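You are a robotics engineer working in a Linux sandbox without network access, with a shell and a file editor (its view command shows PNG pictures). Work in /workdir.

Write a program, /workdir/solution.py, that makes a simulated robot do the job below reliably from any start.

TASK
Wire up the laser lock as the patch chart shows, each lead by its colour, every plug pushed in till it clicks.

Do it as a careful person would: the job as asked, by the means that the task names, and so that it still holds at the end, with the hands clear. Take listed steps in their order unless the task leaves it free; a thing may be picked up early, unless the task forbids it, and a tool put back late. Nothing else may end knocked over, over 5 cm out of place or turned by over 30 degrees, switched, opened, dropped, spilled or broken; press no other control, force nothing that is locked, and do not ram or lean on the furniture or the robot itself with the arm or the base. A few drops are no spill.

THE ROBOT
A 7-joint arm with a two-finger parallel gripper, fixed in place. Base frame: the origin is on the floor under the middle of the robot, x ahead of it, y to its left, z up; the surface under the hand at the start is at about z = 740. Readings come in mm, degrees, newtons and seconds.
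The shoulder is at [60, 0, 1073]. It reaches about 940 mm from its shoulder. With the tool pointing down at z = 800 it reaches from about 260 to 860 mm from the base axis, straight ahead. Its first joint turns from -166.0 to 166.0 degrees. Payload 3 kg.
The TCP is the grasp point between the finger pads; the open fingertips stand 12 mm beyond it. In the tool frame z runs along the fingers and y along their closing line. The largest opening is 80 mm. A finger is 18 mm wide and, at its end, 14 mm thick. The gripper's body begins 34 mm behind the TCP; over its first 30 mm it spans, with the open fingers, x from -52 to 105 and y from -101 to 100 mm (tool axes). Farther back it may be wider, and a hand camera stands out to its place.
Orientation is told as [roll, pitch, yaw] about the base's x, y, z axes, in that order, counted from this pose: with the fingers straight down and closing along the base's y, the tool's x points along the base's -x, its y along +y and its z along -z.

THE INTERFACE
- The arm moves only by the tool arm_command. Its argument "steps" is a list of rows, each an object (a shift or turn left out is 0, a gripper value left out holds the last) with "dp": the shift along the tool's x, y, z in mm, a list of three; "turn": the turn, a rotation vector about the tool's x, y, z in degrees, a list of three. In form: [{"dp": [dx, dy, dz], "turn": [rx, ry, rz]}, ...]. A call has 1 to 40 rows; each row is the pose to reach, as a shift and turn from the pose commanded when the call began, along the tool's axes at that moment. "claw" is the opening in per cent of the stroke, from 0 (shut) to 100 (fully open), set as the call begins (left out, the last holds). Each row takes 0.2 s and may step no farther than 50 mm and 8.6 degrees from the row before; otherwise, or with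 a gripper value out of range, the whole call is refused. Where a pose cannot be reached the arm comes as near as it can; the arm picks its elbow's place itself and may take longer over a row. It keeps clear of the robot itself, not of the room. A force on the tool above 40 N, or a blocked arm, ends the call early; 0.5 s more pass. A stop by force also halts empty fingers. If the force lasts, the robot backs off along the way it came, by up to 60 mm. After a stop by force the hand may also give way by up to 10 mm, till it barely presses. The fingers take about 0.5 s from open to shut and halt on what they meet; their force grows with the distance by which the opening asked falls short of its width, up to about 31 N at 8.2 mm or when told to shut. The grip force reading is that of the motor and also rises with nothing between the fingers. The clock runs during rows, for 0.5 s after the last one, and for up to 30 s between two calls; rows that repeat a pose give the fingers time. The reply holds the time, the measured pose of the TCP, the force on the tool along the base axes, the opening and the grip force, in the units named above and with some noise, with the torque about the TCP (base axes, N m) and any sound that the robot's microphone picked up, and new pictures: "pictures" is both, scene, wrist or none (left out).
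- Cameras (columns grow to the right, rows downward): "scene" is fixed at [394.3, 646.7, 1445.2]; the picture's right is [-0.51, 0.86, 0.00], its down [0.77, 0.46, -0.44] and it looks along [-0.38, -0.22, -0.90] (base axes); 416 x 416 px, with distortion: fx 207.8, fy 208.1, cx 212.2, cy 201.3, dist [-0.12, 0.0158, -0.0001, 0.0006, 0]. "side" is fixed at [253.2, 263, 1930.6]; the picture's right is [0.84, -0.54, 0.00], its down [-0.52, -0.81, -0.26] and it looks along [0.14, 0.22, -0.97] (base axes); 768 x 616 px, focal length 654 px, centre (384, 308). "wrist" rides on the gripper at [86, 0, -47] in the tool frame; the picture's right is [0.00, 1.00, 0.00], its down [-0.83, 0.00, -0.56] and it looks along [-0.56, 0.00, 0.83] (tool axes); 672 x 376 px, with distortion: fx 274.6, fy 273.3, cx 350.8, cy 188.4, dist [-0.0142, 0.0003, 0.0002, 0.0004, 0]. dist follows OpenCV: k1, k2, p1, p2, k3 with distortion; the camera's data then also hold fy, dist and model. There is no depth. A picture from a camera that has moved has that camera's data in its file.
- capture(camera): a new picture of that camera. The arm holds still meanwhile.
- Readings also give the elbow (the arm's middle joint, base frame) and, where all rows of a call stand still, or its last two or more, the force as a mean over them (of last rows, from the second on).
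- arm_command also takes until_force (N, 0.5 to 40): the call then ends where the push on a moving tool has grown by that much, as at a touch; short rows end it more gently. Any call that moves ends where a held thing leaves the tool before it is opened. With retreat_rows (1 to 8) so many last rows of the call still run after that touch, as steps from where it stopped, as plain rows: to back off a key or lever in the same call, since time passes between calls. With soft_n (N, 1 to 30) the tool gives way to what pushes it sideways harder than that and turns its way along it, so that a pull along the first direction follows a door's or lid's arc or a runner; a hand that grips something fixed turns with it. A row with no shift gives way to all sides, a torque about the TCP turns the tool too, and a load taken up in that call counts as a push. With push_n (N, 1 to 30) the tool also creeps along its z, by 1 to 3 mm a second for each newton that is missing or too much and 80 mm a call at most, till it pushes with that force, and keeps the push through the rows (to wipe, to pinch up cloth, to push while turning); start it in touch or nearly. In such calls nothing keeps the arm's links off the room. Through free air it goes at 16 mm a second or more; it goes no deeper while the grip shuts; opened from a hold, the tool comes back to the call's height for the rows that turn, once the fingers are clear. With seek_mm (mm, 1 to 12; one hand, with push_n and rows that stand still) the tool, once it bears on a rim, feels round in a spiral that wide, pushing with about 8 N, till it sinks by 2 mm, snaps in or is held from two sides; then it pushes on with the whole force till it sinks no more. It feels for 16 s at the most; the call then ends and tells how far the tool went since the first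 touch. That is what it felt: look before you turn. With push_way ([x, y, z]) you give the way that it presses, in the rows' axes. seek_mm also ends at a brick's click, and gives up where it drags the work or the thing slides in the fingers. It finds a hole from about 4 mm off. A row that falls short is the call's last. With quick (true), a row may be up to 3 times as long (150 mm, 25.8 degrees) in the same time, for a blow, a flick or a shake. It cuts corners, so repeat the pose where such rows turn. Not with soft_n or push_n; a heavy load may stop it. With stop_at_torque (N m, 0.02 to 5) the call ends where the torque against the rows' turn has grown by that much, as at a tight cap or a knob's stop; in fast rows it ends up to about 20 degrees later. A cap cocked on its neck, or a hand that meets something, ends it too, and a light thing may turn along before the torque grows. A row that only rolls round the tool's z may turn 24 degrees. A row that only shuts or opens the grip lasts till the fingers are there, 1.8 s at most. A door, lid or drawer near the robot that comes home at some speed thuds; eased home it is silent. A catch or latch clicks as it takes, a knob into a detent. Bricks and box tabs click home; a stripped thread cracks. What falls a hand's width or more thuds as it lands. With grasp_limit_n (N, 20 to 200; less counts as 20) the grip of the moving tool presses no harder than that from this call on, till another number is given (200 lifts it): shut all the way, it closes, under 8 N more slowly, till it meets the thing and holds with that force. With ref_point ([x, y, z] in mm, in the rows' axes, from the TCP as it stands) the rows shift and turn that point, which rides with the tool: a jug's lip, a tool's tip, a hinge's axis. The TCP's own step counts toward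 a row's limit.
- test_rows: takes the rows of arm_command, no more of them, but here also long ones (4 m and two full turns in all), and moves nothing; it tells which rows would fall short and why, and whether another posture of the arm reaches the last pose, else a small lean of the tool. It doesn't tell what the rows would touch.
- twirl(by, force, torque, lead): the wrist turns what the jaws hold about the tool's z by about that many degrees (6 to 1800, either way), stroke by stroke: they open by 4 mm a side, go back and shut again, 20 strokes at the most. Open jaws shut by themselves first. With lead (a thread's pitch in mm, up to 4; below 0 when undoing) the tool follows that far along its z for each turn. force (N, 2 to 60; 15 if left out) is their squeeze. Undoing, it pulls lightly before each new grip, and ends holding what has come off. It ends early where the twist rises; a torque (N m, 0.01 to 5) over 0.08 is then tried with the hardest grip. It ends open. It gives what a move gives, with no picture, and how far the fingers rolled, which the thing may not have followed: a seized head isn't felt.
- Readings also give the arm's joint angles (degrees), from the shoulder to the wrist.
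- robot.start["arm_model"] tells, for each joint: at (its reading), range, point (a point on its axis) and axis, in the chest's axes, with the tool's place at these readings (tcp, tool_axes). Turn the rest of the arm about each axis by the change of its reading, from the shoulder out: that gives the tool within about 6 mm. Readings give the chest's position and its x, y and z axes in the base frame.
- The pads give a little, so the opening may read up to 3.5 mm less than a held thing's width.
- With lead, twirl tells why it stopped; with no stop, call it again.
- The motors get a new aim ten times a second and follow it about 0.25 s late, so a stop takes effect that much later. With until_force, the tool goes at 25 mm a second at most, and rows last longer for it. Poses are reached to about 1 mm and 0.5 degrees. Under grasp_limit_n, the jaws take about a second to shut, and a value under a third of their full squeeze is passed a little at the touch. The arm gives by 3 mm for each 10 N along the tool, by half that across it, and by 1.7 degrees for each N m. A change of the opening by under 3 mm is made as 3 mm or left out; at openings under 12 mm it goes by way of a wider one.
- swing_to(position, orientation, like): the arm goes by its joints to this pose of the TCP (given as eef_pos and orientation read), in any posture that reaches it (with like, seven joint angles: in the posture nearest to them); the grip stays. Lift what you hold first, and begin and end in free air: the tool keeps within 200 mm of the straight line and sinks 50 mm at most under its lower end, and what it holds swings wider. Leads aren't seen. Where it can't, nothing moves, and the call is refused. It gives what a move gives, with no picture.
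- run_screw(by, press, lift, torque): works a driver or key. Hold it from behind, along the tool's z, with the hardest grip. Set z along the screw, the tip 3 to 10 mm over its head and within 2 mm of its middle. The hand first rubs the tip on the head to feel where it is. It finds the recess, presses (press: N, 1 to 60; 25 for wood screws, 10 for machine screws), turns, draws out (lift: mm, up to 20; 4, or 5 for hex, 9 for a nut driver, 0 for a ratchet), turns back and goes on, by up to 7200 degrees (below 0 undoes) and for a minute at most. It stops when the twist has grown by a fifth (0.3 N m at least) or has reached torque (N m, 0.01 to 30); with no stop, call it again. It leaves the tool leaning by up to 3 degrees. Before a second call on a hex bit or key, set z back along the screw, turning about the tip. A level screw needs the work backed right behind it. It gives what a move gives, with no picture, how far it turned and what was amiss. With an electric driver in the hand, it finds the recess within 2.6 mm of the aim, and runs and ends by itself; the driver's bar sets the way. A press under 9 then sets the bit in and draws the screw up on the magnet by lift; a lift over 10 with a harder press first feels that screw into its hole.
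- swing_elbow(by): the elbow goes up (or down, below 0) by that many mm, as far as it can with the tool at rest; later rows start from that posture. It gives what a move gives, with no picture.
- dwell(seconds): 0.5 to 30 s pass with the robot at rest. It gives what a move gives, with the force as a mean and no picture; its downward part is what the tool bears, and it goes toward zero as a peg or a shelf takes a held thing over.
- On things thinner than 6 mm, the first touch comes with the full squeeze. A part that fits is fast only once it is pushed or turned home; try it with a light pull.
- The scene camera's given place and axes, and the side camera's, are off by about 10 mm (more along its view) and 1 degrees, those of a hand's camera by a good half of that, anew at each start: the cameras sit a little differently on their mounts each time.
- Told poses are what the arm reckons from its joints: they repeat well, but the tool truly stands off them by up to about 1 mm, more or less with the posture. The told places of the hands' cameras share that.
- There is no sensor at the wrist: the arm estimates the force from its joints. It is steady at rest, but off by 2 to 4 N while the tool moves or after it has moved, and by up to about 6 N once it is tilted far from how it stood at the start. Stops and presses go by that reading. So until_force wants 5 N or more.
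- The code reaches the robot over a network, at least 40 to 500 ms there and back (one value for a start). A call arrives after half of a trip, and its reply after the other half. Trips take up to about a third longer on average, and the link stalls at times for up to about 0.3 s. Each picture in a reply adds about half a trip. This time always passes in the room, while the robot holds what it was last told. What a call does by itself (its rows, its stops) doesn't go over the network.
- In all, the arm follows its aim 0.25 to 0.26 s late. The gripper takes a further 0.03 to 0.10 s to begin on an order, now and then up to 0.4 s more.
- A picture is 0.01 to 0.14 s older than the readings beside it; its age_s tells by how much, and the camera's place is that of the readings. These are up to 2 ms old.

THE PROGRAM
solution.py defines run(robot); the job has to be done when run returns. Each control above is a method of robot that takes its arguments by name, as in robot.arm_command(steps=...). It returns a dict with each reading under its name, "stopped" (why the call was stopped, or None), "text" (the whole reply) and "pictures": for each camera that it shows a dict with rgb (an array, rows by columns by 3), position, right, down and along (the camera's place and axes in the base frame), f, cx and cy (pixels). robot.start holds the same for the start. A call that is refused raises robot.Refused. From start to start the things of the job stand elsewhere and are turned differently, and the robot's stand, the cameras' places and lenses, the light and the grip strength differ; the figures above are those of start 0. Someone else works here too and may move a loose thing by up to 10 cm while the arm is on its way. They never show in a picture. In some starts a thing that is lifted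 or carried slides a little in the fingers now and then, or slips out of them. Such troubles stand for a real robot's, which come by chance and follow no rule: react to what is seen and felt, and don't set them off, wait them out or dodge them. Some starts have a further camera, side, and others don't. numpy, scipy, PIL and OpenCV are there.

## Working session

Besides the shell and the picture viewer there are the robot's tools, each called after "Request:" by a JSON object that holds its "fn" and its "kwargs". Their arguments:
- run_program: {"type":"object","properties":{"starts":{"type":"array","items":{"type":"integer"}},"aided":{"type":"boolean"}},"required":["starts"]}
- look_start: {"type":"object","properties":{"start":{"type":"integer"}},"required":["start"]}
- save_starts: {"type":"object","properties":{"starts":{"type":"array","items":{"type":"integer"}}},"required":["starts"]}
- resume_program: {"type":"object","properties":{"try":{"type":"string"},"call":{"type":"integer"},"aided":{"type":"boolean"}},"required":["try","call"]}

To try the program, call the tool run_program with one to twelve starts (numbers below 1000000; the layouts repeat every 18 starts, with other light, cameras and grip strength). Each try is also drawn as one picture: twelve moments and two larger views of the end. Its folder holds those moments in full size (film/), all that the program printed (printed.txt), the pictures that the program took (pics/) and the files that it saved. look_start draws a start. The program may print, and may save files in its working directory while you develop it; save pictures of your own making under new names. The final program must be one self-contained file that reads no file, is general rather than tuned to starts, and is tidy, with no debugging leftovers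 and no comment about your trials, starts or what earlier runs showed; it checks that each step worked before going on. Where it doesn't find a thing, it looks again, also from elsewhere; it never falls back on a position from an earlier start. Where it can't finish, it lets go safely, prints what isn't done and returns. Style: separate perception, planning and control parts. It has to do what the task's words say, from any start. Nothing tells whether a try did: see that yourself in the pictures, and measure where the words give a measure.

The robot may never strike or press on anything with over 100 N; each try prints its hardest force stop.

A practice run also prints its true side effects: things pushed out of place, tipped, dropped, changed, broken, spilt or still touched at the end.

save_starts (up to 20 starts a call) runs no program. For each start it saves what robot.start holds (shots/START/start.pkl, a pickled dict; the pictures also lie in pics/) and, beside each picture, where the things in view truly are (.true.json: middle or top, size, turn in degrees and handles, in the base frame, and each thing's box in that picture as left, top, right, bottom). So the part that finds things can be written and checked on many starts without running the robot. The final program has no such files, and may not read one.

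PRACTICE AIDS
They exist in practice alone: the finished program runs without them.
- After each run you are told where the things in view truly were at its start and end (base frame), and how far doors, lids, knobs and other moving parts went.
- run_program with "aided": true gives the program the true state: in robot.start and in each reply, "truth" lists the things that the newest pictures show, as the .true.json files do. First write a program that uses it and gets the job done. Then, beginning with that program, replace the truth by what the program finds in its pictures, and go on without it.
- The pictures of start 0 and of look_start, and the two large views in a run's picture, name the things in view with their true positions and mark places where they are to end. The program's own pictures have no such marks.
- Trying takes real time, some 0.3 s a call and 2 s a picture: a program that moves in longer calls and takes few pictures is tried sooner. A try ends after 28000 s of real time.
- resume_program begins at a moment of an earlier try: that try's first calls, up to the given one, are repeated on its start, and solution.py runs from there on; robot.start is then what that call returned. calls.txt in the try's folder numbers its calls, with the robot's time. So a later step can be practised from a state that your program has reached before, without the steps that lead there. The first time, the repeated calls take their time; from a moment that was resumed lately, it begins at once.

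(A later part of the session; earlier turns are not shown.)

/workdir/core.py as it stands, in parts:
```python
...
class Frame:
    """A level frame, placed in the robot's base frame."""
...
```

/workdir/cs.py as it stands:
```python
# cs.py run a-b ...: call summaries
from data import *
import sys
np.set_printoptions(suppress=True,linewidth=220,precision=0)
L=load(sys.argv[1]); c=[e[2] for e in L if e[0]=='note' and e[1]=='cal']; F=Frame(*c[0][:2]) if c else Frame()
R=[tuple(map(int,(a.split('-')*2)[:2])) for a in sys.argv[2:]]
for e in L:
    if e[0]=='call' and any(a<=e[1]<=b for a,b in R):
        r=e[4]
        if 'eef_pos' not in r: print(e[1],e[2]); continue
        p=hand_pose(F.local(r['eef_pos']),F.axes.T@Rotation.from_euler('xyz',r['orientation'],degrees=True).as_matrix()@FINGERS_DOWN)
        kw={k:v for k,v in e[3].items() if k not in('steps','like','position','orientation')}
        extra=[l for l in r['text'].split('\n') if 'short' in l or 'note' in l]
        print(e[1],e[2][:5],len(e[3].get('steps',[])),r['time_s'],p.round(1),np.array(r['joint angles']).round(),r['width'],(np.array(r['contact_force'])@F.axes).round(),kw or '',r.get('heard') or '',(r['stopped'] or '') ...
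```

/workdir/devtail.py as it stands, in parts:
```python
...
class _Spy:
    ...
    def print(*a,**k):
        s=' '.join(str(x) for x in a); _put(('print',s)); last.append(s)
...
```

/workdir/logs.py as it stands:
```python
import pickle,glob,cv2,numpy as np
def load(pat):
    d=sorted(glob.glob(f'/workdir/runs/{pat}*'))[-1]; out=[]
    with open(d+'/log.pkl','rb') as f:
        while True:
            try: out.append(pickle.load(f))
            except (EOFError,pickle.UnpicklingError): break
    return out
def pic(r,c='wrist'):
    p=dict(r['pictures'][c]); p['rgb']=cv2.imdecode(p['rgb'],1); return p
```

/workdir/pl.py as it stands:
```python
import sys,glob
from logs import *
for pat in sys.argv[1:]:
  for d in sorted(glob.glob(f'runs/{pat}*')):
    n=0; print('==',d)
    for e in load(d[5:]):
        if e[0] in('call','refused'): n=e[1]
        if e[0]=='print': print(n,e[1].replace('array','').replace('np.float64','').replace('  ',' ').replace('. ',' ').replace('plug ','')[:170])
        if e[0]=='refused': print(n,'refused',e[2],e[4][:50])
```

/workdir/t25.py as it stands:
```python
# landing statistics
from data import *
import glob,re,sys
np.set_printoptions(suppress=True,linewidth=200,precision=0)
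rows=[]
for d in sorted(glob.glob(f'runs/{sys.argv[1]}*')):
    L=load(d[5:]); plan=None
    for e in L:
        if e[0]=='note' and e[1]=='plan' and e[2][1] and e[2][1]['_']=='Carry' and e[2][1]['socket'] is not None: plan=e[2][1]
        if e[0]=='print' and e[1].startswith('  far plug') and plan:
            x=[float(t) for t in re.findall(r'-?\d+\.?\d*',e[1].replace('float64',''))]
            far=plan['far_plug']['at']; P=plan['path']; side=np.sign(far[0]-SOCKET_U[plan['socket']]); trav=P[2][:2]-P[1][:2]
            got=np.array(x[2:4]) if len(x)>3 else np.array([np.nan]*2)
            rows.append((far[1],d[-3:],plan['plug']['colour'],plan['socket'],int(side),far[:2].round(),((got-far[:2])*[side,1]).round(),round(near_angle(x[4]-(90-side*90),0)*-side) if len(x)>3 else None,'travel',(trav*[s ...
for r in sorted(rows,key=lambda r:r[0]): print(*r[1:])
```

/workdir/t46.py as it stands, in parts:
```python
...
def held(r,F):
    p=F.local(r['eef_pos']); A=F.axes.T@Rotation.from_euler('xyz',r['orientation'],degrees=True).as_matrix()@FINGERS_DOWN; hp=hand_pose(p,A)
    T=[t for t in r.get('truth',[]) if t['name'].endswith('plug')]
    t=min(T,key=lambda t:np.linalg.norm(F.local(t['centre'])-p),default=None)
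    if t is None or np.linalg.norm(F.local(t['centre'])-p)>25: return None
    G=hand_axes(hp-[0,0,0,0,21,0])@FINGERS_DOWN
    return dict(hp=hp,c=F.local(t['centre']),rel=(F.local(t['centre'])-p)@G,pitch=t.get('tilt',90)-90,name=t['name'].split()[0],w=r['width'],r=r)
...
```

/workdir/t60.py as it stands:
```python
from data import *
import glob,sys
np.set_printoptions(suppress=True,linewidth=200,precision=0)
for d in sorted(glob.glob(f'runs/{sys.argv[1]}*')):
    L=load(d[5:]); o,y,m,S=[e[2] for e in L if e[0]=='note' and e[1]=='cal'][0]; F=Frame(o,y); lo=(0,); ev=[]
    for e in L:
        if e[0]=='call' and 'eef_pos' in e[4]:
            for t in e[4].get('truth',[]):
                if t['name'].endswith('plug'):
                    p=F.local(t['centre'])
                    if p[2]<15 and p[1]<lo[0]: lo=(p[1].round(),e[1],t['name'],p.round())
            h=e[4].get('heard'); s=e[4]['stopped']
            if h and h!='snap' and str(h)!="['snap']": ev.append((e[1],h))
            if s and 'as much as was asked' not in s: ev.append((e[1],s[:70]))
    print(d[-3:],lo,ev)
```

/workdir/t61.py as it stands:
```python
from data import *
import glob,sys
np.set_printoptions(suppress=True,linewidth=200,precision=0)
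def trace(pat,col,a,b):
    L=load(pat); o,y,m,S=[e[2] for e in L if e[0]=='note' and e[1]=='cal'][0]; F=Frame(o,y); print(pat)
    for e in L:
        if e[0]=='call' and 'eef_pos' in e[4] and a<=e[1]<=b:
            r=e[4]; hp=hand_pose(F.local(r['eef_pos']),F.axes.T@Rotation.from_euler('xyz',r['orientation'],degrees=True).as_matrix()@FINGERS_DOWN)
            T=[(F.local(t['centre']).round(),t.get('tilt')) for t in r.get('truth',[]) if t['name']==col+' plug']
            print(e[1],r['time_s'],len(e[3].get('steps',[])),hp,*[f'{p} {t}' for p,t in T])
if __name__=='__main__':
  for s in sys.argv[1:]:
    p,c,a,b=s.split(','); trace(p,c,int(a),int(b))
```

```bash
cd /workdir; python3 pl.py 023 > o023.txt; grep "==\|trying\|barred\|heard\|comes out\|pressed\|holes\|pulled" o023.txt | cut -c1-130
```

```text
== runs/023_start185
276 the red lead comes out again, as it shuts another one in
282  pulled 0 None pop 11.0 None
292  pulled 4 None pop 11.0 None
501 trying again: the arm did not get through with the plug
598  holes [] missed []
== runs/023_start186
145 trying again: the arm did not get through with the plug
156  pulled 4 4 pop 11.8 None
452 the orange lead comes out again, as it shuts another one in
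458  pulled 11 None pop 11.5 None
468  pulled 14 None pop 11.7 None
656  holes [] missed []
== runs/023_start187
165 trying again: the arm did not get through with the plug
176  pulled 4 4 pop 11.2 None
348  barred [ 808 -169 410 157  6  0.]
348 trying again: the arm would not get through with the black plug
446 the orange lead comes out again, as it shuts another one in
452  pulled 11 None pop 11.5 None
464  pulled 14 None pop 11.9 None
658  holes [] missed []
== runs/023_start188
386 trying again: the did not click into CLOCK REF
406 the white lead comes out again, as it shuts another one in
412  pulled 8 None pop 11.4 None
422  pulled 6 None pop 11.5 None
543 trying again: the arm did not get through with the plug
556 trying again: the green is not where it was
660  holes [] missed []
== runs/023_start189
140 trying again: the arm did not get through with the plug
151  pulled 1 2 pop 11.6 None
198 trying again: the arm did not get through with the plug
241  pulled 2 1 pop 11.6 None
263 trying again: the fingers did not get down to the yellow plug
276 trying again: the yellow is not where it was
300  pulled 1 None pop 11.6 None
417 the white lead comes out again, as it shuts another one in
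423  pulled 8 None pop 12.0 None
433  pulled 6 None pop 11.6 None
647 trying again: the red is not where it was
653 trying again: the red is not where it was
663  pulled 4 4 pop 11.6 None
684  pulled 4 4 pop 11.6 None
810 trying again: the arm did not get through with the plug
910 trying again: the arm did not get through with the plug
951  pulled 1 2 pop 11.2 None
990  holes [] missed []
== runs/023_start190
87 the red lead comes out again, as it shuts another one in
93  pulled 0 None pop 11.3 None
103  pulled 4 None pop 11.4 None
193  pulled 0 4 pop 11.7 None
423 trying again: the did not click into LASER PZT
525 trying again: the arm did not get through with the plug
543 trying again: the fingers did not get down to the white plug
557  barred [ -17 -171 410  40  6  0.]
557 trying again: the arm would not get through with the green plug
637 trying again: the did not click into MIXER MON
724 trying again: the did not click into MIXER REF
793 trying again: the did not click into MIXER REF
866  holes [] missed []
== runs/023_start191
279 trying again: the arm did not get through with the plug
299 the black lead comes out again, as it shuts another one in
305  pulled 12 None pop 11.8 None
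317  pulled 15 None pop 11.8 None
579  holes [] missed []
== runs/023_start192
220 the red lead comes out again, as it shuts another one in
226  pulled 0 None pop 11.2 None
236  pulled 4 None pop 11.9 None
257  barred [ -72 -151 410  48  6  0.]
257 trying again: the arm would not get through with the red plug
569 trying again: the arm did not get through with the plug
630  barred [791 -38 17 81 20  0.]
630 trying again: the arm would not get behind the white plug
705  holes [] missed []
== runs/023_start193
283 the yellow lead comes out again, as it shuts another one in
289  pulled 1 None pop 11.5 None
299  pulled 2 None pop 11.0 None
440 trying again: the did not click into DETECTOR MON
555 trying again: the arm did not get through with the plug
660  holes [] missed []
== runs/023_start194
72 the red lead comes out again, as it shuts another one in
78  pulled 0 None pop 12.2 None
88  pulled 4 None pop 12.1 None
135  pulled 4 4 pop 12.1 None
156  pulled 4 4 pop 12.2 None
177  pulled 4 None pop 12.2 None
545 trying again: the did not click into CLOCK MOD
818 trying again: the did not click into SCOPE Y
847  holes [] missed []
== runs/023_start195
184 trying again: the arm did not get through with the plug
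233 the black lead comes out again, as it shuts another one in
239  pulled 12 None pop 11.6 None
251  pulled 15 None pop 11.6 None
270  barred [ 253 -167  17  27  31  0.]
270 trying again: the arm would not get through with the black plug
554 trying again: the arm did not get through with the plug
691  holes [] missed []
== runs/023_start196
157 trying again: the arm did not get through with the plug
226 the yellow lead comes out again, as it shuts another one in
232  pulled 1 None pop 12.0 None
242  pulled 2 None pop 11.7 None
318 trying again: the did not click into SCOPE X
558 trying again: the arm did not get through with the plug
707 trying again: the arm did not get through with the plug
709 a was heard coming out
718  holes [9, 13, 15] missed []
721  pressed 15 0.0 None [-0.2 0.5 0.2]
797 trying again: the arm did not get through with the plug
878 trying again: the did not click into LASER MOD
905  pressed 0 11.4 None [ 0.2 -0.5 -0.7]
911  pressed 1 11.7 None [-0 -0.5 -0.5]
917  pressed 2 11.4 None [-0.1 -0.3 -0.1]
923  pressed 3 11.7 None [-0 -0.5 -0 ]
929  pressed 4 11.7 None [ 0.1 -0.9 -0.4]
935  pressed 5 11.4 None [0.2 0.3 0.6]
941  pressed 6 11.7 None [-0  0.3 -0.5]
947  pressed 7 11.7 None [-0  0.5 -0.2]
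953  pressed 8 11.2 None [-0.2 -0.7 -0 ]
959  pressed 10 11.7 None [0 0.2 0.1]
965  pressed 11 12.0 None [ 0.1 0.3 -0.1]
971  pressed 12 11.7 None [ 0.2 0.8 -0 ]
977  pressed 14 12.0 None [ 0.1 0.7 -0.4]
988  holes [] missed []
```

```bash
cd /workdir && python3 - <<'EOF'
import re,collections
st=0; C=collections.defaultdict(list); cur=[]
for l in open('o023.txt'):
    s=l.split()
    if 'STRESS' in s: st=int(s[-1])
    if len(s)>1 and s[1]=='push': cur.append('S' if 'snap' in s else 'x')
    if 'clicked' in s and 'all' not in s or 'trying' in s:
        if cur: C[st].append(''.join(cur))
        cur=[]; st=0
for k in sorted(C): print(k,collections.Counter(C[k]))
EOF
python3 t60.py 023 | cut -c1-260 | tail -60; python3 t25.py 023 | tail -8
```

```text
-9 Counter({'xx': 3, 'xxx': 3, 'x': 1})
-6 Counter({'xS': 4, 'xx': 3, 'xxS': 2, 'xxx': 1})
-4 Counter({'S': 7})
0 Counter({'S': 190, 'xS': 5, 'xxx': 4, 'xx': 2, 'x': 1, 'xxS': 1})
4 Counter({'S': 7, 'xS': 2, 'x': 1})
6 Counter({'S': 4, 'xS': 2})
10 Counter({'xS': 4, 'xxx': 3})
13 Counter({'xxx': 4, 'xx': 1, 'S': 1, 'x': 1})
185 (np.float64(-236.0), 1, 'blue plug', array([ 276., -236.,    6.])) [(282, 'pop'), (292, 'pop')]
186 (np.float64(-244.0), 1, 'red plug', array([ 791., -244.,    7.])) [(156, 'pop'), (458, 'pop'), (468, 'pop')]
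187 (np.float64(-250.0), 118, 'red plug', array([ 428., -250.,    8.])) [(176, 'pop'), (452, 'pop'), (464, 'pop')]
188 (np.float64(-240.0), 1, 'red plug', array([ 397., -240.,    6.])) [(412, 'pop'), (422, 'pop')]
189 (np.float64(-301.0), 201, 'yellow plug', array([ 141., -301.,  -57.])) [(151, 'pop'), (241, 'pop'), (300, 'pop'), (423, 'pop'), (433, 'pop'), (663, 'pop'), (684, 'pop'), (951, 'pop')]
190 (np.float64(-258.0), 505, 'white plug', array([ 570., -258.,    8.])) [(93, 'pop'), (103, 'pop'), (193, 'pop')]
191 (np.float64(-248.0), 102, 'red plug', array([ 406., -248.,    6.])) [(305, 'pop'), (317, 'pop')]
192 (np.float64(-227.0), 1, 'blue plug', array([ 238., -227.,    6.])) [(226, 'pop'), (236, 'pop')]
193 (np.float64(-244.0), 79, 'blue plug', array([-140., -244.,    7.])) [(289, 'pop'), (299, 'pop'), (556, 'thud')]
194 (np.float64(-239.0), 200, 'blue plug', array([  21., -239.,    8.])) [(78, 'pop'), (88, 'pop'), (135, 'pop'), (156, 'pop'), (177, 'pop'), (323, 'stopped in row 3: the force on the tool passed its limit at 40 N (the ')]
195 (np.float64(-248.0), 447, 'blue plug', array([ 555., -248.,    7.])) [(239, 'pop'), (251, 'pop')]
196 (np.float64(-243.0), 48, 'red plug', array([ 423., -243.,    6.])) [(157, 'stopped in row 7: the held thing left the tool; the commanded pose is '), (232, 'pop'), (242, 'pop'), (658, 'pop')]Traceback (most recent call last):
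  File "/workdir/t25.py", line 14, in <module>
    rows.append((far[1],d[-3:],plan['plug']['colour'],plan['socket'],int(side),far[:2].round(),((got-far[:2])*[side,1]).round(),round(near_angle(x[4]-(90-side*90),0)*-side) if len(x)>3 else None,'travel',(trav*[side,1]).round(),round(P[2][3]-P[1][3]))); plan=None
                                                                                                                                                 ~^^^
IndexError: list index out of range
```

```bash
cd /workdir && cat > t62.py <<'EOF'
from t46 import *
# every push_in attempt that did not click first time, with the true hold
for d in sorted(glob.glob(f'runs/{sys.argv[1]}*')):
    L=load(d[5:]); o,y,m,S=[e[2] for e in L if e[0]=='note' and e[1]=='cal'][0]; F=Frame(o,y); calls=[]; stress=0; out=[]; meas=''
    for e in L:
        if e[0]=='call' and 'eef_pos' in e[4]: calls.append(e)
        if e[0]!='print': continue
        s=e[1].split()
        if s[0]=='STRESS': stress=int(s[1])
        if s[0]=='measured': meas=' '.join(s[1:])
        if s[0]=='touch':
            h=held(calls[-2][4],F); out.append(f"t{s[2]}"+(f"(p{h['pitch']},x{h['rel'][0]:.0f},z{h['rel'][2]:.0f})" if h and (not out or out[-1][0]!='t') else ''))
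        if s[0]=='push': out.append('SNAP' if 'snap' in s else f'miss@{calls[-1][1]}')
        if ('clicked' in s and 'all' not in s) or s[0]=='trying':
            if len(out)>2 or (out and s[0]=='trying'):
                if len(sys.argv)<3 or not stress: print(d[-3:],'S',stress,meas,'|',' '.join(out),'|',e[1][-30:] if s[0]=='trying' else '')
            out=[]; stress=0
EOF
python3 t62.py 023 x; python3 cs.py 023_start187 156-165 | cut -c1-330
```

```text
185 S 0 green [ 177.1 -189.3 6.2] 324 -1.8 0.87 True | t3.9(p5,x10,z-11) miss@554 t6.3(p12,x9,z-10) t6.5 t5.3 t6.3 t7.2 t7.3 SNAP | 
189 S 0 yellow [ 337.7 -149.7 10.4] 335 9.1 0.8 True | t7.0(p11,x9,z-9) miss@179 t10.5(p24,x8,z-8) t10.8 t10.7 t10.5 t10.6 t10.6 miss@194 |  not get through with the plug
189 S 0 yellow [ 3.8 -180.3 8.6] 144 -9.1 0.62 True | t7.4(p-6,x9,z-10) miss@839 t10.1(p1,x8,z-10) t7.6 t7.6 t7.3 t8.1 t9.5 SNAP | 
189 S 0 yellow [ 182.8 -256.7 4.3] 291 -1.8 0.4 True | t14.7(p24,x21,z-5) miss@875 t11.8(p86,x12,z1) t11.5 t12.0 t12.5 t7.7 t12.2 miss@890 t11.5(p86,x13,z1) t12.3 t12.0 t12.0 t7.5 t12.2 miss@905 |  not get through with the plug
190 S 0 white [ 266.2 -197.8 6.2] 216 0.4 0.72 True | t10.9(p12,x6,z-8) miss@684 t11.2(p18,x5,z-8) t11.7 t11.7 t11.6 t11.0 t11.8 miss@699 t11.8(p21,x5,z-8) t11.7 t11.6 t12.1 t12.1 t12.1 miss@714 | g did not click into MIXER REF
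190 S 0 white [ 269.3 -141.9 5.8] 5 -1.9 0.65 True | t8.8(p14,x7,z-8) miss@753 t9.5(p17,x7,z-8) t9.4 t8.5 t9.4 t8.3 t9.7 miss@768 t11.5(p29,x6,z-7) t12.0 t12.1 t11.6 t11.9 t11.9 miss@783 | g did not click into MIXER REF
191 S 0 black [ 259.8 -186.4 5.7] 348 -0.6 0.78 True | t4.0 miss@351 t5.9 t5.6 t4.7 t5.5 t7.0 t6.7 SNAP | 
194 S 0 red [ 96.4 -188.1 6. ] 14 -1.4 0.8 True | t6.8(p1,x11,z-8) miss@704 t6.0(p0,x11,z-8) t3.7 t5.6 t4.6 t3.4 t6.7 SNAP | 
195 S 0 black [-102.6 -244.9 5.5] 188 1.8 0.74 True | t8.1 miss@174 |  not get through with the plug
195 S 0 black [ 508.6 -261.1 5.2] 239 0.7 0.38 True | t3.6 miss@316 t4.3 t0.5 t2.9 t4.0 t2.4 t1.5 miss@331 t2.7 t4.2 t3.2 t2.0 t3.2 t4.4 SNAP | 
195 S 0 white [ 780.6 -207.3 5.8] 329 -0.7 0.64 True | t6.2(p5,x9,z-11) miss@517 t8.3(p10,x7,z-10) t8.3 t7.2 t8.4 t9.4 t9.6 SNAP | 
196 S 0 purple [697.1 -96.9 6.9] 28 0.0 0.82 True | t4.9 miss@667 t8.3 t8.4 t8.5 t8.3 t8.6 t8.7 miss@682 t12.4 t11.3 t11.7 t12.1 t6.7 t12.8 miss@697 |  not get through with the plug
196 S 0 purple [ 254.3 -242.7 5.7] 266 -4.2 0.84 True | t6.8 miss@772 t11.5 t11.6 t12.3 t11.7 t12.1 t11.9 miss@787 |  not get through with the plug
156 arm_c 13 311.3 [  0. -27.  62.  90.  21.   0.] [ 74.  40.  33. 117. -78.  23.  79.] 11.2 [ 0. -7. -0.] {'until_force': 8}   
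157 arm_c 7 313.3 [  0. -35.  51.  90.  21.   0.] [ 75.  40.  32. 118. -80.  23.  82.] 11.2 [ 2. -1.  1.]    
158 arm_c 13 316.5 [  0. -27.  51.  90.  22.   0.] [ 75.  41.  32. 116. -81.  23.  82.] 11.2 [ 1. -5.  0.] {'until_force': 8}   
159 arm_c 7 318.5 [  0. -35.  62.  90.  21.  -0.] [ 74.  39.  33. 119. -78.  23.  80.] 11.2 [ 2. -1. -0.]    
160 arm_c 13 321.7 [  0. -27.  62.  90.  21.   0.] [ 74.  40.  33. 117. -77.  23.  79.] 11.2 [ 2. -6. -0.] {'until_force': 8}   
161 arm_c 9 324.1 [  0. -18.  55.  90.  20.  -0.] [ 74.  42.  33. 115. -76.  24.  77.] 10.4 [  2. -18.  -2.] {'until_force': 24}   
162 arm_c 8 326.3 [  0. -35.  52.  90.  22.   0.] [ 76.  40.  31. 118. -82.  22.  83.] 11.2 [-0.  0.  1.]    
163 arm_c 7 328.3 [  1. -84. 122.  90.  22.   0.] [ 70.  25.  38. 131. -72.  20.  79.] 11.2 [-0. -0. -1.]    
164 arm_c 30 334.9 [ 436. -199.   45.  -12.   21.    0.] [ 88.  24. -26. 142. -43.  15. 119.] 10.4 [-0. -1.  1.]    
165 arm_c 7 336.5 [ 437. -199.   36.  -13.   21.    0.] [ 93.  26. -30. 142. -38.  13. 116.] 10.4 [ 1. -0.  2.] {'until_force': 8}  stopped in row 5: the force on the tool changed by as much a 
```

```bash
cd /workdir && cat t25.py; grep -n "start189" o023.txt; awk '/start189/,/start190/' o023.txt | sed -n 18,100p | cut -c1-150 | grep -v touch; python3 t61.py 023_start189,yellow,136,205 | cut -c1-130 | awk 'NR<8 || NR>52 || (NR>16 && NR<38)'
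```

```text
# landing statistics
from data import *
import glob,re,sys
np.set_printoptions(suppress=True,linewidth=200,precision=0)
rows=[]
for d in sorted(glob.glob(f'runs/{sys.argv[1]}*')):
    L=load(d[5:]); plan=None
    for e in L:
        if e[0]=='note' and e[1]=='plan' and e[2][1] and e[2][1]['_']=='Carry' and e[2][1]['socket'] is not None: plan=e[2][1]
        if e[0]=='print' and e[1].startswith('  far plug') and plan:
            x=[float(t) for t in re.findall(r'-?\d+\.?\d*',e[1].replace('float64',''))]
            far=plan['far_plug']['at']; P=plan['path']; side=np.sign(far[0]-SOCKET_U[plan['socket']]); trav=P[2][:2]-P[1][:2]
            got=np.array(x[2:4]) if len(x)>3 else np.array([np.nan]*2)
            rows.append((far[1],d[-3:],plan['plug']['colour'],plan['socket'],int(side),far[:2].round(),((got-far[:2])*[side,1]).round(),round(near_angle(x[4]-(90-side*90),0)*-side) if len(x)>3 else None,'travel',(trav*[side,1]).round(),round(P[2][3]-P[1][3]))); plan=None
for r in sorted(rows,key=lambda r:r[0]): print(*r[1:])
662:== runs/023_start189
103  push 1 0 [0.2 0 1.4] snap [0.1 2.6 0.5] [ 1 -9.8 0.5] 12.0
103 yellow clicked into DETECTOR MON
103  at 219.1
108  far [ 313 -160.] [(([ 318., -170.]), 352, (0.85))]
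108  STRESS -6
113  measured yellow [ 318.6 -169.9  6.1] 352 0.4 0.81 True
116  gripped 11.6 16.9 [ 0  0  0.2 -0.4 -0  0.3] [-2.2 1.3 -0.2]
121  push 2 0 [0.1 0 1.4] None [ 0 -6.4 -1.9] [-1.9 1.3 0.1] 12.0
136  push 2 1 [0.2 0 2.5] None [ 0.5 5.7 -0.2] [ -1.5 -10.8 -4.7] 12.0
140 trying again: the arm did not get through with the plug
140  at 302.8
145  far [ 313 -160.] [(([ 306., -177.]), 302, (0.83))]
151  pulled 1 2 pop 11.6 None
161  push 2 0 [-0.1 0 -1.6] snap [ 0  0.1 -0.7] [ -0.3 -20.2  6.2] 11.6
161 yellow clicked into SCOPE X
161  at 353.8
166  far [ 366 -160.] [(([ 336., -149.]), 335, (0.77))]
171  measured yellow [ 337.7 -149.7  10.4] 335 9.1 0.8 True
174  gripped 12.0 19.0 [ 0.5 -0.1 -0 -0.2 0.1 0.3] [-1.8 0.9 0.3]
179  push 1 0 [0 0 2.5] None [-1.1 -3.4 -0.9] [-2.3 -1.3 -1.5] 12.0
194  push 1 1 [-0.1 0  3.6] None [0 7.1 1.2] [-0.8 -8.4 -4 ] 12.4
198 trying again: the arm did not get through with the plug
198  at 438.9
233  far [ 366 -160.] []
241  pulled 2 1 pop 11.6 None
251  push 1 0 [ 0  0 -0.7] snap [-0.2 -0 -0.6] [ -1.2 -24  5.4] 11.6
251 yellow clicked into DETECTOR MON
251  at 540.2
256  far [ 313 -160.] [(([ 218., -260.]), 302, (0.51))]
261  measured yellow [ 215.8 -255.5  5.4] 312 -1.5 0.39 True
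263 trying again: the fingers did not get down to the yellow plug
263  at 561.3
274  far [ 313 -160.] [(([ 200., -241.]), 133, (0.54))]
276 trying again: the yellow is not where it was
276  at 589.8
294  far [ 313 -160.] [(([ 220., -261.]), 313, (0.51))]
300  pulled 1 None pop 11.6 None
316  STRESS 10
321  measured orange [-163.8 -151.5  5.6] 189 -0.5 0.81 True
324  gripped 11.6 16.9 [-0.4 0.3 0.2 -0.4 -0.1 0.2] [1 1 0.1]
335  push 14 0 [0.1 0 0.9] None [ 0.1 -4.6 0.2] [-0.7 -2.3 0.3] 11.6
350  push 14 1 [0.1 0 0.8] snap [0.4 4.7 2.3] [ -7.7 -17.7  5.5] 11.6
350 orange clicked into LASER CUR
350  at 755.2
355  far [ 392 -175.] [(([ 386., -186.]), 190, (0.84))]
360  measured orange [ 386 -186   6.5] 190 -1.7 0.83 True
363  gripped 12.0 16.9 [ 0.1 0.2 -0.1 -0.1 0.3 0.3] [ 0.1 -0  0.1]
368  push 11 0 [0 0 0.8] snap [0.2 1.7 0.5] [ -6.4 -24.6  3.6] 12.0
368 orange clicked into SERVO FAST
368  at 790.9
384  measured white [ 793.3 -124.1  5.3] 2 -1.1 0.8 True
387  gripped 12.0 16.9 [ 0.3 -0.6 -0 -0.1 -0.2 0.2] [-1 -0.2 0.9]
397  push 6 0 [0.1 0 0.9] snap [0.2 3.7 0.4] [ -1.2 -12.3  2.2] 12.0
397 white clicked into MIXER REF
397  at 860.1
402  far [ 530 -175.] [(([ 532., -183.]), 346, (0.85))]
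407  measured white [ 531.9 -183.2  6.7] 345 -0.6 0.77 True
410  gripped 12.0 16.9 [-0.2 0.1 -0.1 -0  0.4 -0.2] [-2.1 1.1 1.1]
023_start189
136 291.1 10 [ 94. -17.  50.  91.  21.   0.] [ 93. -10.  39.] 152 [ 39. -13.  40.] 90
137 293.3 8 [ 93. -37.  53.  90.  22.   0.] [ 93. -30.  42.] 153 [ 39. -13.  40.] 90
138 295.4 7 [ 93. -87. 123.  90.  21.   0.] [ 93. -80. 113.] 153 [ 39. -13.  40.] 90
139 301.2 26 [ 307. -169.   43.   -8.   21.   -0.] [ 314. -171.   32.] 152 [ 40. -13.  40.] 90
140 302.8 6 [ 309. -170.   34.   -8.   21.   -0.] [ 316. -171.   23.] 148 [ 40. -13.  40.] 90
141 304.1 3 [ 307. -170.   33.   -8.   21.   -0.] [ 305. -176.    7.] 90 [ 40. -13.  40.] 90
152 328.0 23 [  39. -170.  410.   90.    6.   -0.] [  36. -230.   96.] 27 [  39. -163.  398.] 76
153 332.0 17 [ 347. -159.  410.  159.    6.    0.] [ 378. -158.   96.] 23 [ 339. -156.  398.] 75
154 334.7 10 [ 346. -156.  332.  160.    6.    0.] [ 393. -165.   20.] 30 [ 338. -153.  320.] 75
155 338.0 13 [ 346. -157.  347.  160.    6.   -0.] [ 396. -169.   33.] 26 [ 338. -154.  335.] 75
156 340.2 8 [ 346. -157.  332.  160.    6.    0.] [ 393. -168.   20.] 31 [ 338. -154.  320.] 75
157 346.7 29 [ 93. -42.  50.  90.  21.   0.] [ 334. -156.    7.] 90 [ 93. -31.  41.] 90
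158 347.7 2 [ 93. -41.  50.  90.  21.  -0.] [ 334. -156.    7.] 91 [ 93. -30.  41.] 90
159 349.1 3 [ 93. -37.  49.  90.  21.   0.] [ 336. -149.   11.] 110 [ 93. -27.  39.] 90
160 351.4 16 [ 93. -33.  50.  90.  21.   0.] [ 336. -149.   11.] 110 [ 93. -22.  40.] 90
161 353.8 9 [ 93. -23.  50.  90.  20.  -0.] [ 336. -149.   11.] 110 [ 93. -13.  40.] 90
162 356.1 3 [ 93. -23.  50.  90.  20.  -0.] [ 336. -149.   11.] 110 [ 93. -13.  40.] 90
163 357.5 3 [ 93. -30. 148.  90.  21.  -1.] [ 336. -149.   11.] 110 [ 93. -13.  40.] 90
164 358.8 1 [ 93. -29. 148.  90.  21.  -0.] [ 336. -149.   11.] 110 [ 93. -13.  40.] 90
165 361.5 0 [ 366. -123.  207.   90.  -29.    0.] [ 336. -149.   11.] 110 [ 93. -13.  40.] 90
166 362.3 1 [ 366. -123.  207.   90.  -29.    0.] [ 336. -149.   11.] 110 [ 93. -13.  40.] 90
167 366.4 0 [ 307. -140.  140.  -13.   21.    0.] [ 336. -149.   11.] 110 [ 93. -13.  40.] 90
168 367.3 1 [ 307. -140.  140.  -13.   21.    0.] [ 336. -149.   11.] 110 [ 93. -13.  40.] 90
170 369.1 1 [ 331. -147.  130.  -12.   21.   -0.] [ 336. -149.   11.] 110 [ 93. -13.  40.] 90
171 370.3 3 [ 331. -146.   58.  -12.   21.   -0.] [ 336. -149.   11.] 110 [ 93. -13.  40.] 90
172 371.9 3 [ 326. -144.   35.  -12.   30.   -0.] [ 336. -149.   11.] 110 [ 93. -13.  40.] 90
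173 373.8 6 [ 327. -145.   19.  -13.   30.    0.] [ 336. -150.   11.] 110 [ 93. -13.  40.] 90
189 414.0 14 [ 40. -27.  59.  90.  21.  -0.] [ 40. -19.  50.] 114 [ 92. -13.  40.] 90
190 416.0 7 [ 40. -36.  49.  90.  21.   0.] [ 40. -28.  40.] 115 [ 92. -13.  40.] 90
191 419.5 14 [ 39. -26.  48.  90.  21.  -0.] [ 39. -19.  39.] 114 [ 92. -13.  40.] 90
192 421.4 6 [ 40. -35.  57.  90.  21.  -0.] [ 40. -28.  48.] 114 [ 92. -13.  40.] 90
193 424.8 14 [ 40. -26.  56.  90.  21.  -0.] [ 39. -19.  48.] 114 [ 92. -13.  40.] 90
194 426.9 7 [ 40. -16.  51.  90.  21.   0.] [40. -9. 41.] 154 [ 92. -13.  40.] 90
195 429.1 8 [ 40. -37.  53.  90.  21.   0.] [ 40. -30.  43.] 156 [ 92. -13.  40.] 90
196 431.2 7 [ 40. -88. 122.  90.  21.   0.] [ 39. -81. 112.] 156 [ 92. -13.  40.] 90
197 437.3 27 [ 326. -144.   42.  -13.   21.    0.] [ 333. -146.   32.] 155 [ 92. -13.  40.] 90
198 438.9 6 [ 327. -144.   33.  -13.   21.    0.] [ 334. -146.   23.] 153 [ 92. -13.  40.] 90
199 440.4 3 [ 326. -144.   32.  -13.   21.    0.] [ 132. -285.  -60.] 31 [ 92. -13.  40.] 90
200 441.6 3 [ 326. -144.  150.  -13.   21.    0.] [ 138. -300.  -57.] 34 [ 92. -13.  40.] 90
201 442.9 1 [ 326. -144.  150.  -13.   21.    0.] [ 141. -301.  -57.] 33 [ 92. -13.  40.] 90
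202 446.4 0 [ 366. -123.  207.   90.  -29.    0.] [ 141. -301.  -57.] 33 [ 92. -13.  40.] 90
203 447.3 1 [ 366. -123.  207.   90.  -29.    0.] [ 141. -301.  -57.] 33 [ 92. -13.  40.] 90
204 449.9 0 [ 648. -131.  224.   83.  -15.  -13.] [ 141. -301.  -57.] 33 [ 92. -13.  40.] 90
205 451.5 1 [ 649. -132.  224.   83.  -15.  -13.] [ 141. -301.  -57.] 33 [ 92. -13.  40.] 90
```

```bash
cd /workdir && python3 cs.py 023_start194 316-326 | cut -c1-300; awk '/start194/,/start195/' o023.txt | awk '$1>300 && $1<345' | cut -c1-150 | grep -v touch; echo; python3 cs.py 023_start196 650-660 | cut -c1-250;  awk '/start196/,0' o023.txt | awk '$1>560 && $1<800' | cut -c1-150 | grep -v touch
```

```text
316 arm_c 1 758.2 [-53. -77. 187.  90. -28.   0.] [78. 54.  2. 56. 14. 94. 33.] 79.9 [-0. -1.  1.] {'pictures': 'wrist'}   
317 arm_c 2 762.9 [-54. -77. 251.  90. -28.  -0.] [ 78.  52.   3.  49.  14. 102.  35.] 79.9 [-0. -3. -0.]    
318 swing 0 767.2 [791.  28. 250. 141.  20.  -0.] [  8.  43.   1.  69.  21.  69. -96.] 79.9 [ 1. -3.  0.]    
319 arm_c 3 768.6 [790.  28. 140. 141.  20.   0.] [  9.  50.   0.  72.  23.  59. -99.] 79.9 [-1. -1.  0.]    
320 arm_c 1 769.6 [790.  28. 140. 141.  20.   0.] [  9.  50.   0.  72.  23.  59. -99.] 79.9 [-0. -1.  0.] {'pictures': 'wrist'}   
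321 test_rows
322 arm_c 1 771.6 [776.  42. 130. 143.  20.  -0.] [  10.   52.    1.   70.   23.   59. -100.] 79.9 [-0. -2. -1.] {'claw': 97.5}   
323 arm_c 5 772.8 [775.  42. 115. 143.  20.   0.] [  10.   54.    1.   70.   23.   58. -100.] 79.7 [ 3. -3.  3.]   stopped in row 3: the force on the tool passed its limit at  
324 arm_c 33 774.3 [775.  42. 115. 143.  20.   0.] [  10.   54.    1.   69.   23.   59. -100.] 79.9 [ 1. -3.  2.] {'until_force': 8}  stopped in row 3: the force on the tool changed by as much a 
325 arm_c 37 782.5 [ 826. -131.  114.  143.   15.   -0.] [   1.   35.   -1.  102.   22.   47. -114.] 79.9 [-1. -2. -1.] {'until_force': 12}   
326 arm_c 2 783.9 [ 826. -131.  150.  143.   15.   -0.] [   3.   31.   -4.  102.   22.   50. -113.] 79.9 [ 0. -2. -1.]    
324  rake white False [746 -12  6.] 3 78 [774 42 17 143 20  0.] [ 826 -131.] [ 0.2 0.2 97.5]

650 arm_c 3 1397.3 [ 672. -114.  140.   34.   21.    0.] [ 46.  40.   0.  96. -11.  23.  21.] 79.8 [-1.  2. -0.]    
651 arm_c 1 1398.2 [ 672. -114.  140.   34.   21.    0.] [ 46.  40.   0.  96. -11.  23.  21.] 79.8 [-1.  2. -1.] {'pictures': 'wrist'}   
652 test_rows
653 arm_c 1 1399.9 [ 688. -102.  130.   34.   21.   -0.] [ 47.  44.  -0.  90. -10.  26.  21.] 21.1 [ 0. -2.  3.] {'claw': 26.25}   
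654 arm_c 3 1401.1 [ 688. -102.   57.   34.   21.    0.] [ 47.  52.  -1.  88. -11.  20.  22.] 21.1 [ 0. -1.  2.] {'pictures': 'wrist'}   
655 arm_c 2 1402.7 [ 688. -101.   36.   34.   21.   -0.] [ 47.  55.  -1.  86. -11.  19.  23.] 21.1 [-1.  1.  1.]    
656 arm_c 6 1404.6 [ 688. -102.   18.   34.   21.   -0.] [ 47.  57.  -1.  85. -11.  18.  22.] 21.3 [-2. -0.  3.] {'until_force': 10}   
657 arm_c 3 1406.0 [ 688. -102.   19.   34.   21.    0.] [ 47.  57.  -1.  85. -11.  18.  22.] 12.0 [-1.  3.  4.] {'claw': 0.0}   
658 arm_c 24 1411.4 [ 659. -224.  409.   34.    6.    0.] [36. 14.  6. 90. -2. 70.  7.] 11.7 [-0. -0.  1.]  pop  
659 arm_c 24 1416.9 [ 675. -169.  411.  156.    6.    0.] [  28.   35.   22.   58.   -7.   91. -110.] 11.7 [-1. -0.  3.]    
660 arm_c 10 1419.5 [ 676. -169.  331.  156.    6.    0.] [  26.   34.   22.   72.   -7.   78. -110.] 11.7 [-2. -0.  3.]    
563  far [ 387 -190.] [(([ 379., -199.]), 22, (0.89))]
568  measured green [ 379 -198.9  6.3] 21 -1.3 0.87 True
571  gripped 11.7 16.9 [ 0.4 -0.1 -0 -0  0.1 0.1] [-0.5 0.8 1.1]
576  push 5 0 [0.1 0 1.1] snap [-0.1 2.1 0.2] [ 1.1 -16  1.2] 11.7
576 green clicked into MIXER MON
576  at 1247.0
593  rake orange False [-56 -42  6.] 193 78 [-80 -28 17 93 20  0.] [ -80 -171.] [1.3 0.7 0.3]
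606  measured orange [ -49.2 -195.7  6 ] 214 -1.6 0.84 True
609  gripped 11.7 16.9 [-0.3 -0.1 0.2 0.4 0.1 -0.2] [ 0.6 -2.3 0.8]
620  push 14 0 [-0.1 0  1 ] snap [-0.1 2  1.2] [ -4 -16.2  6 ] 11.7
620 orange clicked into LASER CUR
620  at 1341.1
625  far [ 392 -175.] [(([ 391., -186.]), 189, (0.89))]
630  measured orange [ 391 -185.9  6.5] 190 -1.6 0.89 True
633  gripped 12.0 16.9 [-0.7 0.2 -0 -0.2 -0.4 0.2] [ 2.1 -1.1 2.2]
638  push 11 0 [0.1 0 0.7] snap [0.1 1.5 0.4] [ -4.4 -13.2  3.8] 12.0
638 orange clicked into SERVO FAST
638  at 1375.8
654  measured purple [697.1 -96.9  6.9] 28 0.0 0.82 True
657  gripped 12.0 18.9 [ 0.5 -0.1 0  0.2 0.1 0 ] [-0.6 2.5 4 ]
667  push 9 0 [ 0  0 -1.3] None [-0.2 -5.7 -4.7] [-0.5 -3.6 2 ] 11.7
682  push 9 1 [0.2 0 2.1] None [0.4 5.8 0.2] [ 0.1 -9.1 -0.9] 12.2
697  push 9 2 [-0.3 0 -1.5] None [-0.2 6.2 -0.7] [ -2.2 -17.5  6.5] 12.2
707 trying again: the arm did not get through with the plug
707  at 1546.2
709 a was heard coming out
718  holes [9, 13, 15] missed []
721  pressed 15 0.0 None [-0.2 0.5 0.2]
730  far None [(([ 727., -136.]), 70, (0.82))]
737  measured black [ 727.8 -135.7  5.7] 70 1.2 0.81 True
740  gripped 11.7 16.9 [ 0.5 -0.1 -0.2 -0 -0.1 -0.1] [2.1 1.7 3.1]
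745  push 15 0 [ 0.1 0 -0.5] snap [ 0  1.1 -0.5] [-1.6 -4.4 1.3] 11.7
745 black clicked into LASER PZT
745  at 1613.0
759  measured purple [ 254.3 -242.7  5.7] 266 -4.2 0.84 True
762  gripped 12.0 16.9 [-0.9 -0.1 0.3 -0.2 -0.2 -0.2] [ 0.2 -0.6 0.5]
772  push 9 0 [0.1 0 2 ] None [ 0.4 -3 -2.9] [ 1.3 -2.3 1.5] 12.0
787  push 9 1 [-0.2 0  6.4] None [0.5 2.5 1.7] [ 1.4 -19.8 -3.7] 12.0
797 trying again: the arm did not get through with the plug
797  at 1741.8
```

```bash
cd /workdir && python3 t62.py 023 | python3 -c "
import sys,re,numpy as np
R=[]
for l in sys.stdin:
    seq=re.sub(r'\(.*?\)','',l.split('|')[1]).split(); cur=[]
    for x in seq:
        if x[0]=='t': cur.append(float(x[1:]))
        else:
            if len(cur)==6: R.append((round(max(cur[:5])-np.median(cur[:5]),1),x=='SNAP',(0,3,-3,5.5,-5.5)[int(np.argmax(cur[:5]))]))
            cur=[]
print(' '.join(f'{a}{\"S\" if b else \"x\"}[{c}]' for a,b,c in sorted(R)))
"; sed -i "s/and plan:/and plan and len(plan['path'])>3:/" t25.py; sed -i "s/if e\[0\]=='print' and e\[1\].startswith('  far plug')/if e[0]=='print' and ('trying' in e[1] or 'pulled' in e[1]): plan=None\n        if e[0]=='print' and e[1].startswith('  far plug')/" t25.py; python3 t25.py 023 | cut -c1-100 | awk '{print}' | head -120
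```

```text
0.0x[0] 0.0x[0] 0.0x[0] 0.0x[3] 0.1x[0] 0.1x[0] 0.1x[0] 0.1x[0] 0.1x[0] 0.1x[3] 0.1x[3] 0.2x[-5.5] 0.2x[-3] 0.2x[-3] 0.2x[-3] 0.2x[0] 0.2x[0] 0.2x[3] 0.2x[3] 0.2x[5.5] 0.3x[0] 0.3x[0] 0.3x[0] 0.3x[3] 0.3x[5.5] 0.3x[5.5] 0.4x[-3] 0.4x[0] 0.4x[3] 0.4x[5.5] 0.5x[0] 0.5x[0] 0.6x[-3] 0.7x[-3] 0.7x[0] 0.7x[3] 0.7x[5.5] 0.7S[3] 0.7S[5.5] 0.8x[-5.5] 0.8S[5.5] 0.9S[-5.5] 1.0S[-5.5] 1.0S[-5.5] 1.0S[0] 1.0S[3] 1.1x[5.5] 1.1S[-5.5] 1.3x[-5.5] 1.4x[0] 1.4x[3] 1.4S[-5.5] 1.4S[-5.5] 1.4S[0] 1.5S[-3] 1.5S[5.5] 1.6S[-3] 1.8S[5.5] 2.1S[3] 2.2S[-3] 2.5S[0] 2.6S[3]
185 yellow 2 -1 [-161. -190.] [ 6. -5.] 6 travel [720.  10.] -151
185 white 8 -1 [ 136. -190.] [  2. -12.] 16 travel [323.  13.] -158
186 red 4 1 [ 440. -190.] [  5. -10.] 14 travel [-260.   24.] 156
186 purple 9 1 [ 683. -190.] [15. -4.] 14 travel [248.   5.] -47
186 orange 11 1 [ 776. -190.] [-2. -7.] 8 travel [729.  -9.] -37
186 yellow 2 1 [ 347. -190.] [ 4. -9.] 15 travel [-381.   -6.] 134
187 blue 10 -1 [ 229. -190.] [  4. -15.] 13 travel [-318.  -11.] -140
187 red 4 1 [ 440. -190.] [  7. -13.] 13 travel [-112.   24.] -30
187 black 12 1 [ 817. -190.] [  4. -10.] 11 travel [629.  -3.] 137
188 yellow 2 -1 [-161. -190.] [10. -9.] 17 travel [544.  45.] -130
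189 yellow 1 1 [ 294. -190.] [-114.  -71.] 88 travel [182.  24.] 9
190 orange 14 -1 [ 402. -190.] [ -5. -40.] 28 travel [-116.  -11.] 11
190 blue 7 1 [ 560. -190.] [ 8. -7.] 11 travel [473. -26.] -15
191 green 3 1 [ 387. -190.] [ 3. -8.] 14 travel [386. -32.] -28
191 black 15 -1 [ 442. -190.] [  4. -10.] 12 travel [-282.  -16.] 15
191 black 15 -1 [ 442. -190.] [-70.   4.] -49 travel [-305.  -23.] 38
191 yellow 2 -1 [-161. -190.] [ 7. -8.] 15 travel [782.  57.] 29
192 red 4 -1 [ -68. -190.] [  1. -14.] 10 travel [781.  90.] 53
192 red 4 1 [ 440. -190.] [-56.  21.] 30 travel [-157.   24.] 125
192 black 15 -1 [ 442. -190.] [  0. -10.] 18 travel [-581.   24.] -176
193 blue 10 -1 [ 229. -190.] [  0. -22.] 15 travel [-292.    7.] -156
193 red 4 -1 [ -68. -190.] [10. -6.] 12 travel [680.  45.] 59
193 yellow 2 -1 [-161. -190.] [  6. -14.] 11 travel [836.  14.] 15
193 yellow 2 -1 [-161. -190.] [18. 36.] -21 travel [628.  49.] 24
194 yellow 2 -1 [-161. -190.] [-7. -1.] 7 travel [1010.   50.] 95
195 yellow 2 1 [ 347. -190.] [ 6. -7.] 14 travel [-211.   -0.] -26
195 black 15 -1 [ 442. -190.] [ -2. -13.] 29 travel [-94. -11.] -152
195 black 15 -1 [ 442. -190.] [-64. -74.] 60 travel [-449.   24.] -122
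195 orange 11 1 [ 776. -190.] [ -1. -13.] 12 travel [383.  12.] 170
195 blue 7 1 [ 560. -190.] [-13. -53.] 35 travel [572.   4.] -11
196 yellow 2 -1 [-161. -190.] [ 3. -5.] 7 travel [786.  27.] 51
196 black 15 -1 [ 442. -190.] [ 7. -7.] 10 travel [-391.  -11.] -158
196 green 3 1 [ 387. -190.] [ 4. -6.] 12 travel [508.  24.] -52
185 black 15 -1 [ 432. -175.] [  5. -10.] 10 travel [-187.  -18.] 29
185 orange 14 -1 [ 392. -175.] [  3. -15.] 12 travel [-472.  -27.] -186
186 blue 7 1 [ 570. -175.] [6. 0.] 11 travel [561.  36.] -25
186 black 15 -1 [ 432. -175.] [  3. -10.] 9 travel [-652.    1.] -145
186 white 8 -1 [ 126. -175.] [  1. -13.] 9 travel [571.  25.] 48
186 orange 14 -1 [ 392. -175.] [-34. -39.] 47 travel [-333.   36.] -116
187 green 3 1 [ 397. -175.] [ -7. -11.] 3 travel [404.  18.] -32
187 white 6 1 [ 530. -175.] [ 4. -9.] 10 travel [-138.   36.] 186
187 purple 9 1 [ 694. -175.] [ 8. -8.] 15 travel [-88.  77.] 181
188 blue 10 -1 [ 219. -175.] [ 1. -9.] 8 travel [-246.   23.] -135
188 white 6 1 [ 530. -175.] [-4. -9.] 7 travel [274.  35.] -52
188 white 6 1 [ 530. -175.] [ 6. 17.] -39 travel [505.  32.] 29
189 blue 10 -1 [ 219. -175.] [ -8. -10.] 4 travel [-236.   36.] -153
189 orange 14 -1 [ 392. -175.] [  6. -11.] 10 travel [-465.    1.] -166
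189 white 6 1 [ 530. -175.] [ 2. -8.] 14 travel [-180.   96.] 154
189 white 6 1 [ 530. -175.] [-33.  11.] -54 travel [356.  36.] -11
189 black 15 -1 [ 432. -175.] [ -1. -11.] 9 travel [-502.    1.] -175
189 red 4 1 [ 450. -175.] [-38. -85.] 42 travel [-221.   47.] 156
190 purple 13 -1 [ 352. -175.] [-2. -9.] 9 travel [-45.   5.] -183
190 green 3 1 [ 397. -175.] [  2. -12.] 13 travel [340.  -9.] -38
190 white 6 1 [ 530. -175.] [-157.   37.] 5 travel [489.  -6.] -11
191 red 4 1 [ 450. -175.] [ 8. -8.] 19 travel [-193.   50.] 152
191 orange 14 -1 [ 392. -175.] [  0. -18.] 5 travel [-606.    1.] -133
191 purple 13 -1 [ 352. -175.] [ 1. -9.] 6 travel [259.  60.] 21
191 white 6 1 [ 530. -175.] [ 4. -6.] 9 travel [-107.   40.] 165
192 yellow 2 1 [ 357. -175.] [ 3. -7.] 12 travel [-165.   12.] -26
192 orange 14 -1 [ 392. -175.] [  4. -14.] 16 travel [-73.  19.] 57
192 purple 9 1 [ 694. -175.] [-73.  14.] -91 travel [503.  23.] -23
192 white 8 -1 [ 126. -175.] [ -0. -11.] 14 travel [576.  89.] 31
193 white 8 -1 [ 126. -175.] [ 2. -9.] 7 travel [503.  24.] 26
193 orange 11 1 [ 787. -175.] [ 0. -8.] 4 travel [805.   1.] -4
195 red 4 -1 [ -78. -175.] [ 1. -5.] 5 travel [686.  54.] 46
195 white 8 -1 [ 126. -175.] [  5. -11.] 12 travel [524.  16.] 55
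195 purple 9 1 [ 694. -175.] [  0. -12.] 10 travel [229.  36.] -57
195 green 3 1 [ 397. -175.] [ -4. -15.] 10 travel [490.  29.] -52
196 white 8 -1 [ 126. -175.] [  0. -11.] 3 travel [155.  19.] -170
196 orange 14 -1 [ 392. -175.] [  1. -11.] 9 travel [-485.   36.] -190
196 purple 9 1 [ 694. -175.] [-58.  24.] 50 travel [627.  36.] 24
185 blue 7 1 [ 579. -160.] [-2. -3.] 6 travel [543. -37.] -19
185 purple 9 1 [ 703. -160.] [ -0. -11.] 4 travel [168.  13.] -40
185 green 5 -1 [ -47. -160.] [ -9. -14.] 3 travel [265.  -4.] 65
186 green 5 -1 [ -47. -160.] [ -9. -15.] 4 travel [-138.   35.] -111
187 yellow 2 1 [ 366. -160.] [ -4. -12.] 3 travel [-263.   15.] 160
187 orange 11 1 [ 796. -160.] [  3. -11.] 10 travel [805.  13.] -11
187 orange 11 1 [ 796. -160.] [-33. -51.] 42 travel [520.  48.] 115
188 purple 9 1 [ 703. -160.] [ -7. -17.] 7 travel [128.  48.] 155
188 black 12 1 [ 836. -160.] [-10.  -5.] -1 travel [846.  48.] -34
188 orange 11 1 [ 796. -160.] [3. 2.] 2 travel [757.  13.] -24
188 red 4 -1 [ -87. -160.] [-1. -8.] 4 travel [594.  78.] -117
188 green 5 -1 [ -47. -160.] [-4. 13.] 49 travel [195.  42.] -106
189 yellow 1 1 [ 313. -160.] [  5. -10.] 8 travel [-328.   27.] 163
189 purple 9 1 [ 703. -160.] [ -4. -13.] 8 travel [ 6. 90.] 171
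189 green 5 -1 [ -47. -160.] [-4. -8.] 11 travel [159.  61.] -250
190 red 4 -1 [ -87. -160.] [  3. -10.] 7 travel [711.  68.] 51
190 red 0 1 [ 273. -160.] [-40. -55.] 58 travel [-54.  13.] -39
190 black 12 -1 [ 290. -160.] [-1. -7.] 4 travel [-355.   14.] -147
190 yellow 1 1 [ 313. -160.] [ -7. -32.] 12 travel [-141.   18.] -33
191 blue 7 1 [ 579. -160.] [  1. -10.] 7 travel [626.   4.] -21
192 blue 7 1 [ 579. -160.] [ 3. -9.] 6 travel [566.  48.] -16
192 green 5 -1 [ -47. -160.] [-3. -8.] 9 travel [354.  32.] 45
193 purple 9 1 [ 703. -160.] [ 3. -7.] 8 travel [-11.  48.] -35
193 black 12 1 [ 836. -160.] [-10. -34.] 30 travel [976.  13.] -13
193 green 5 -1 [ -47. -160.] [-1. -5.] 2 travel [-145.   38.] -131
194 red 4 1 [ 459. -160.] [ 1. -9.] 7 travel [-213.   48.] 159
194 red 4 1 [ 459. -160.] [-50.  55.] 42 travel [-67.  48.] 164
194 black 12 1 [ 836. -160.] [ -2. -17.] 8 travel [648.  39.] 147
194 orange 11 1 [ 796. -160.] [ -3. -14.] 8 travel [626.  13.] 154
194 blue 10 -1 [ 210. -160.] [-0. -7.] 5 travel [-92.  65.] -144
194 white 8 -1 [ 117. -160.] [-9. -9.] 3 travel [268.  35.] -142
194 purple 9 -1 [ 157. -160.] [ -6. -15.] 14 travel [-141.   48.] -133
194 red 4 -1 [ -87. -160.] [-183.  -28.] -166 travel [573.  43.] -168
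194 green 5 -1 [ -47. -160.] [-3. -8.] 0 travel [-81.  81.] -133
196 blue 7 1 [ 579. -160.] [ 4. -8.] 4 travel [547.  48.] -20
196 yellow 1 1 [ 313. -160.] [-34.  28.] -78 travel [-284.   48.] 16
185 red 4 -1 [ -95. -145.] [-13. -17.] -5 travel [642.  83.] -129
185 red 4 -1 [ -95. -145.] [14. 47.] -30 travel [667.  78.] 23
196 red 4 -1 [ -95. -145.] [-9. -7.] -3 travel [741.  95.] 46
```

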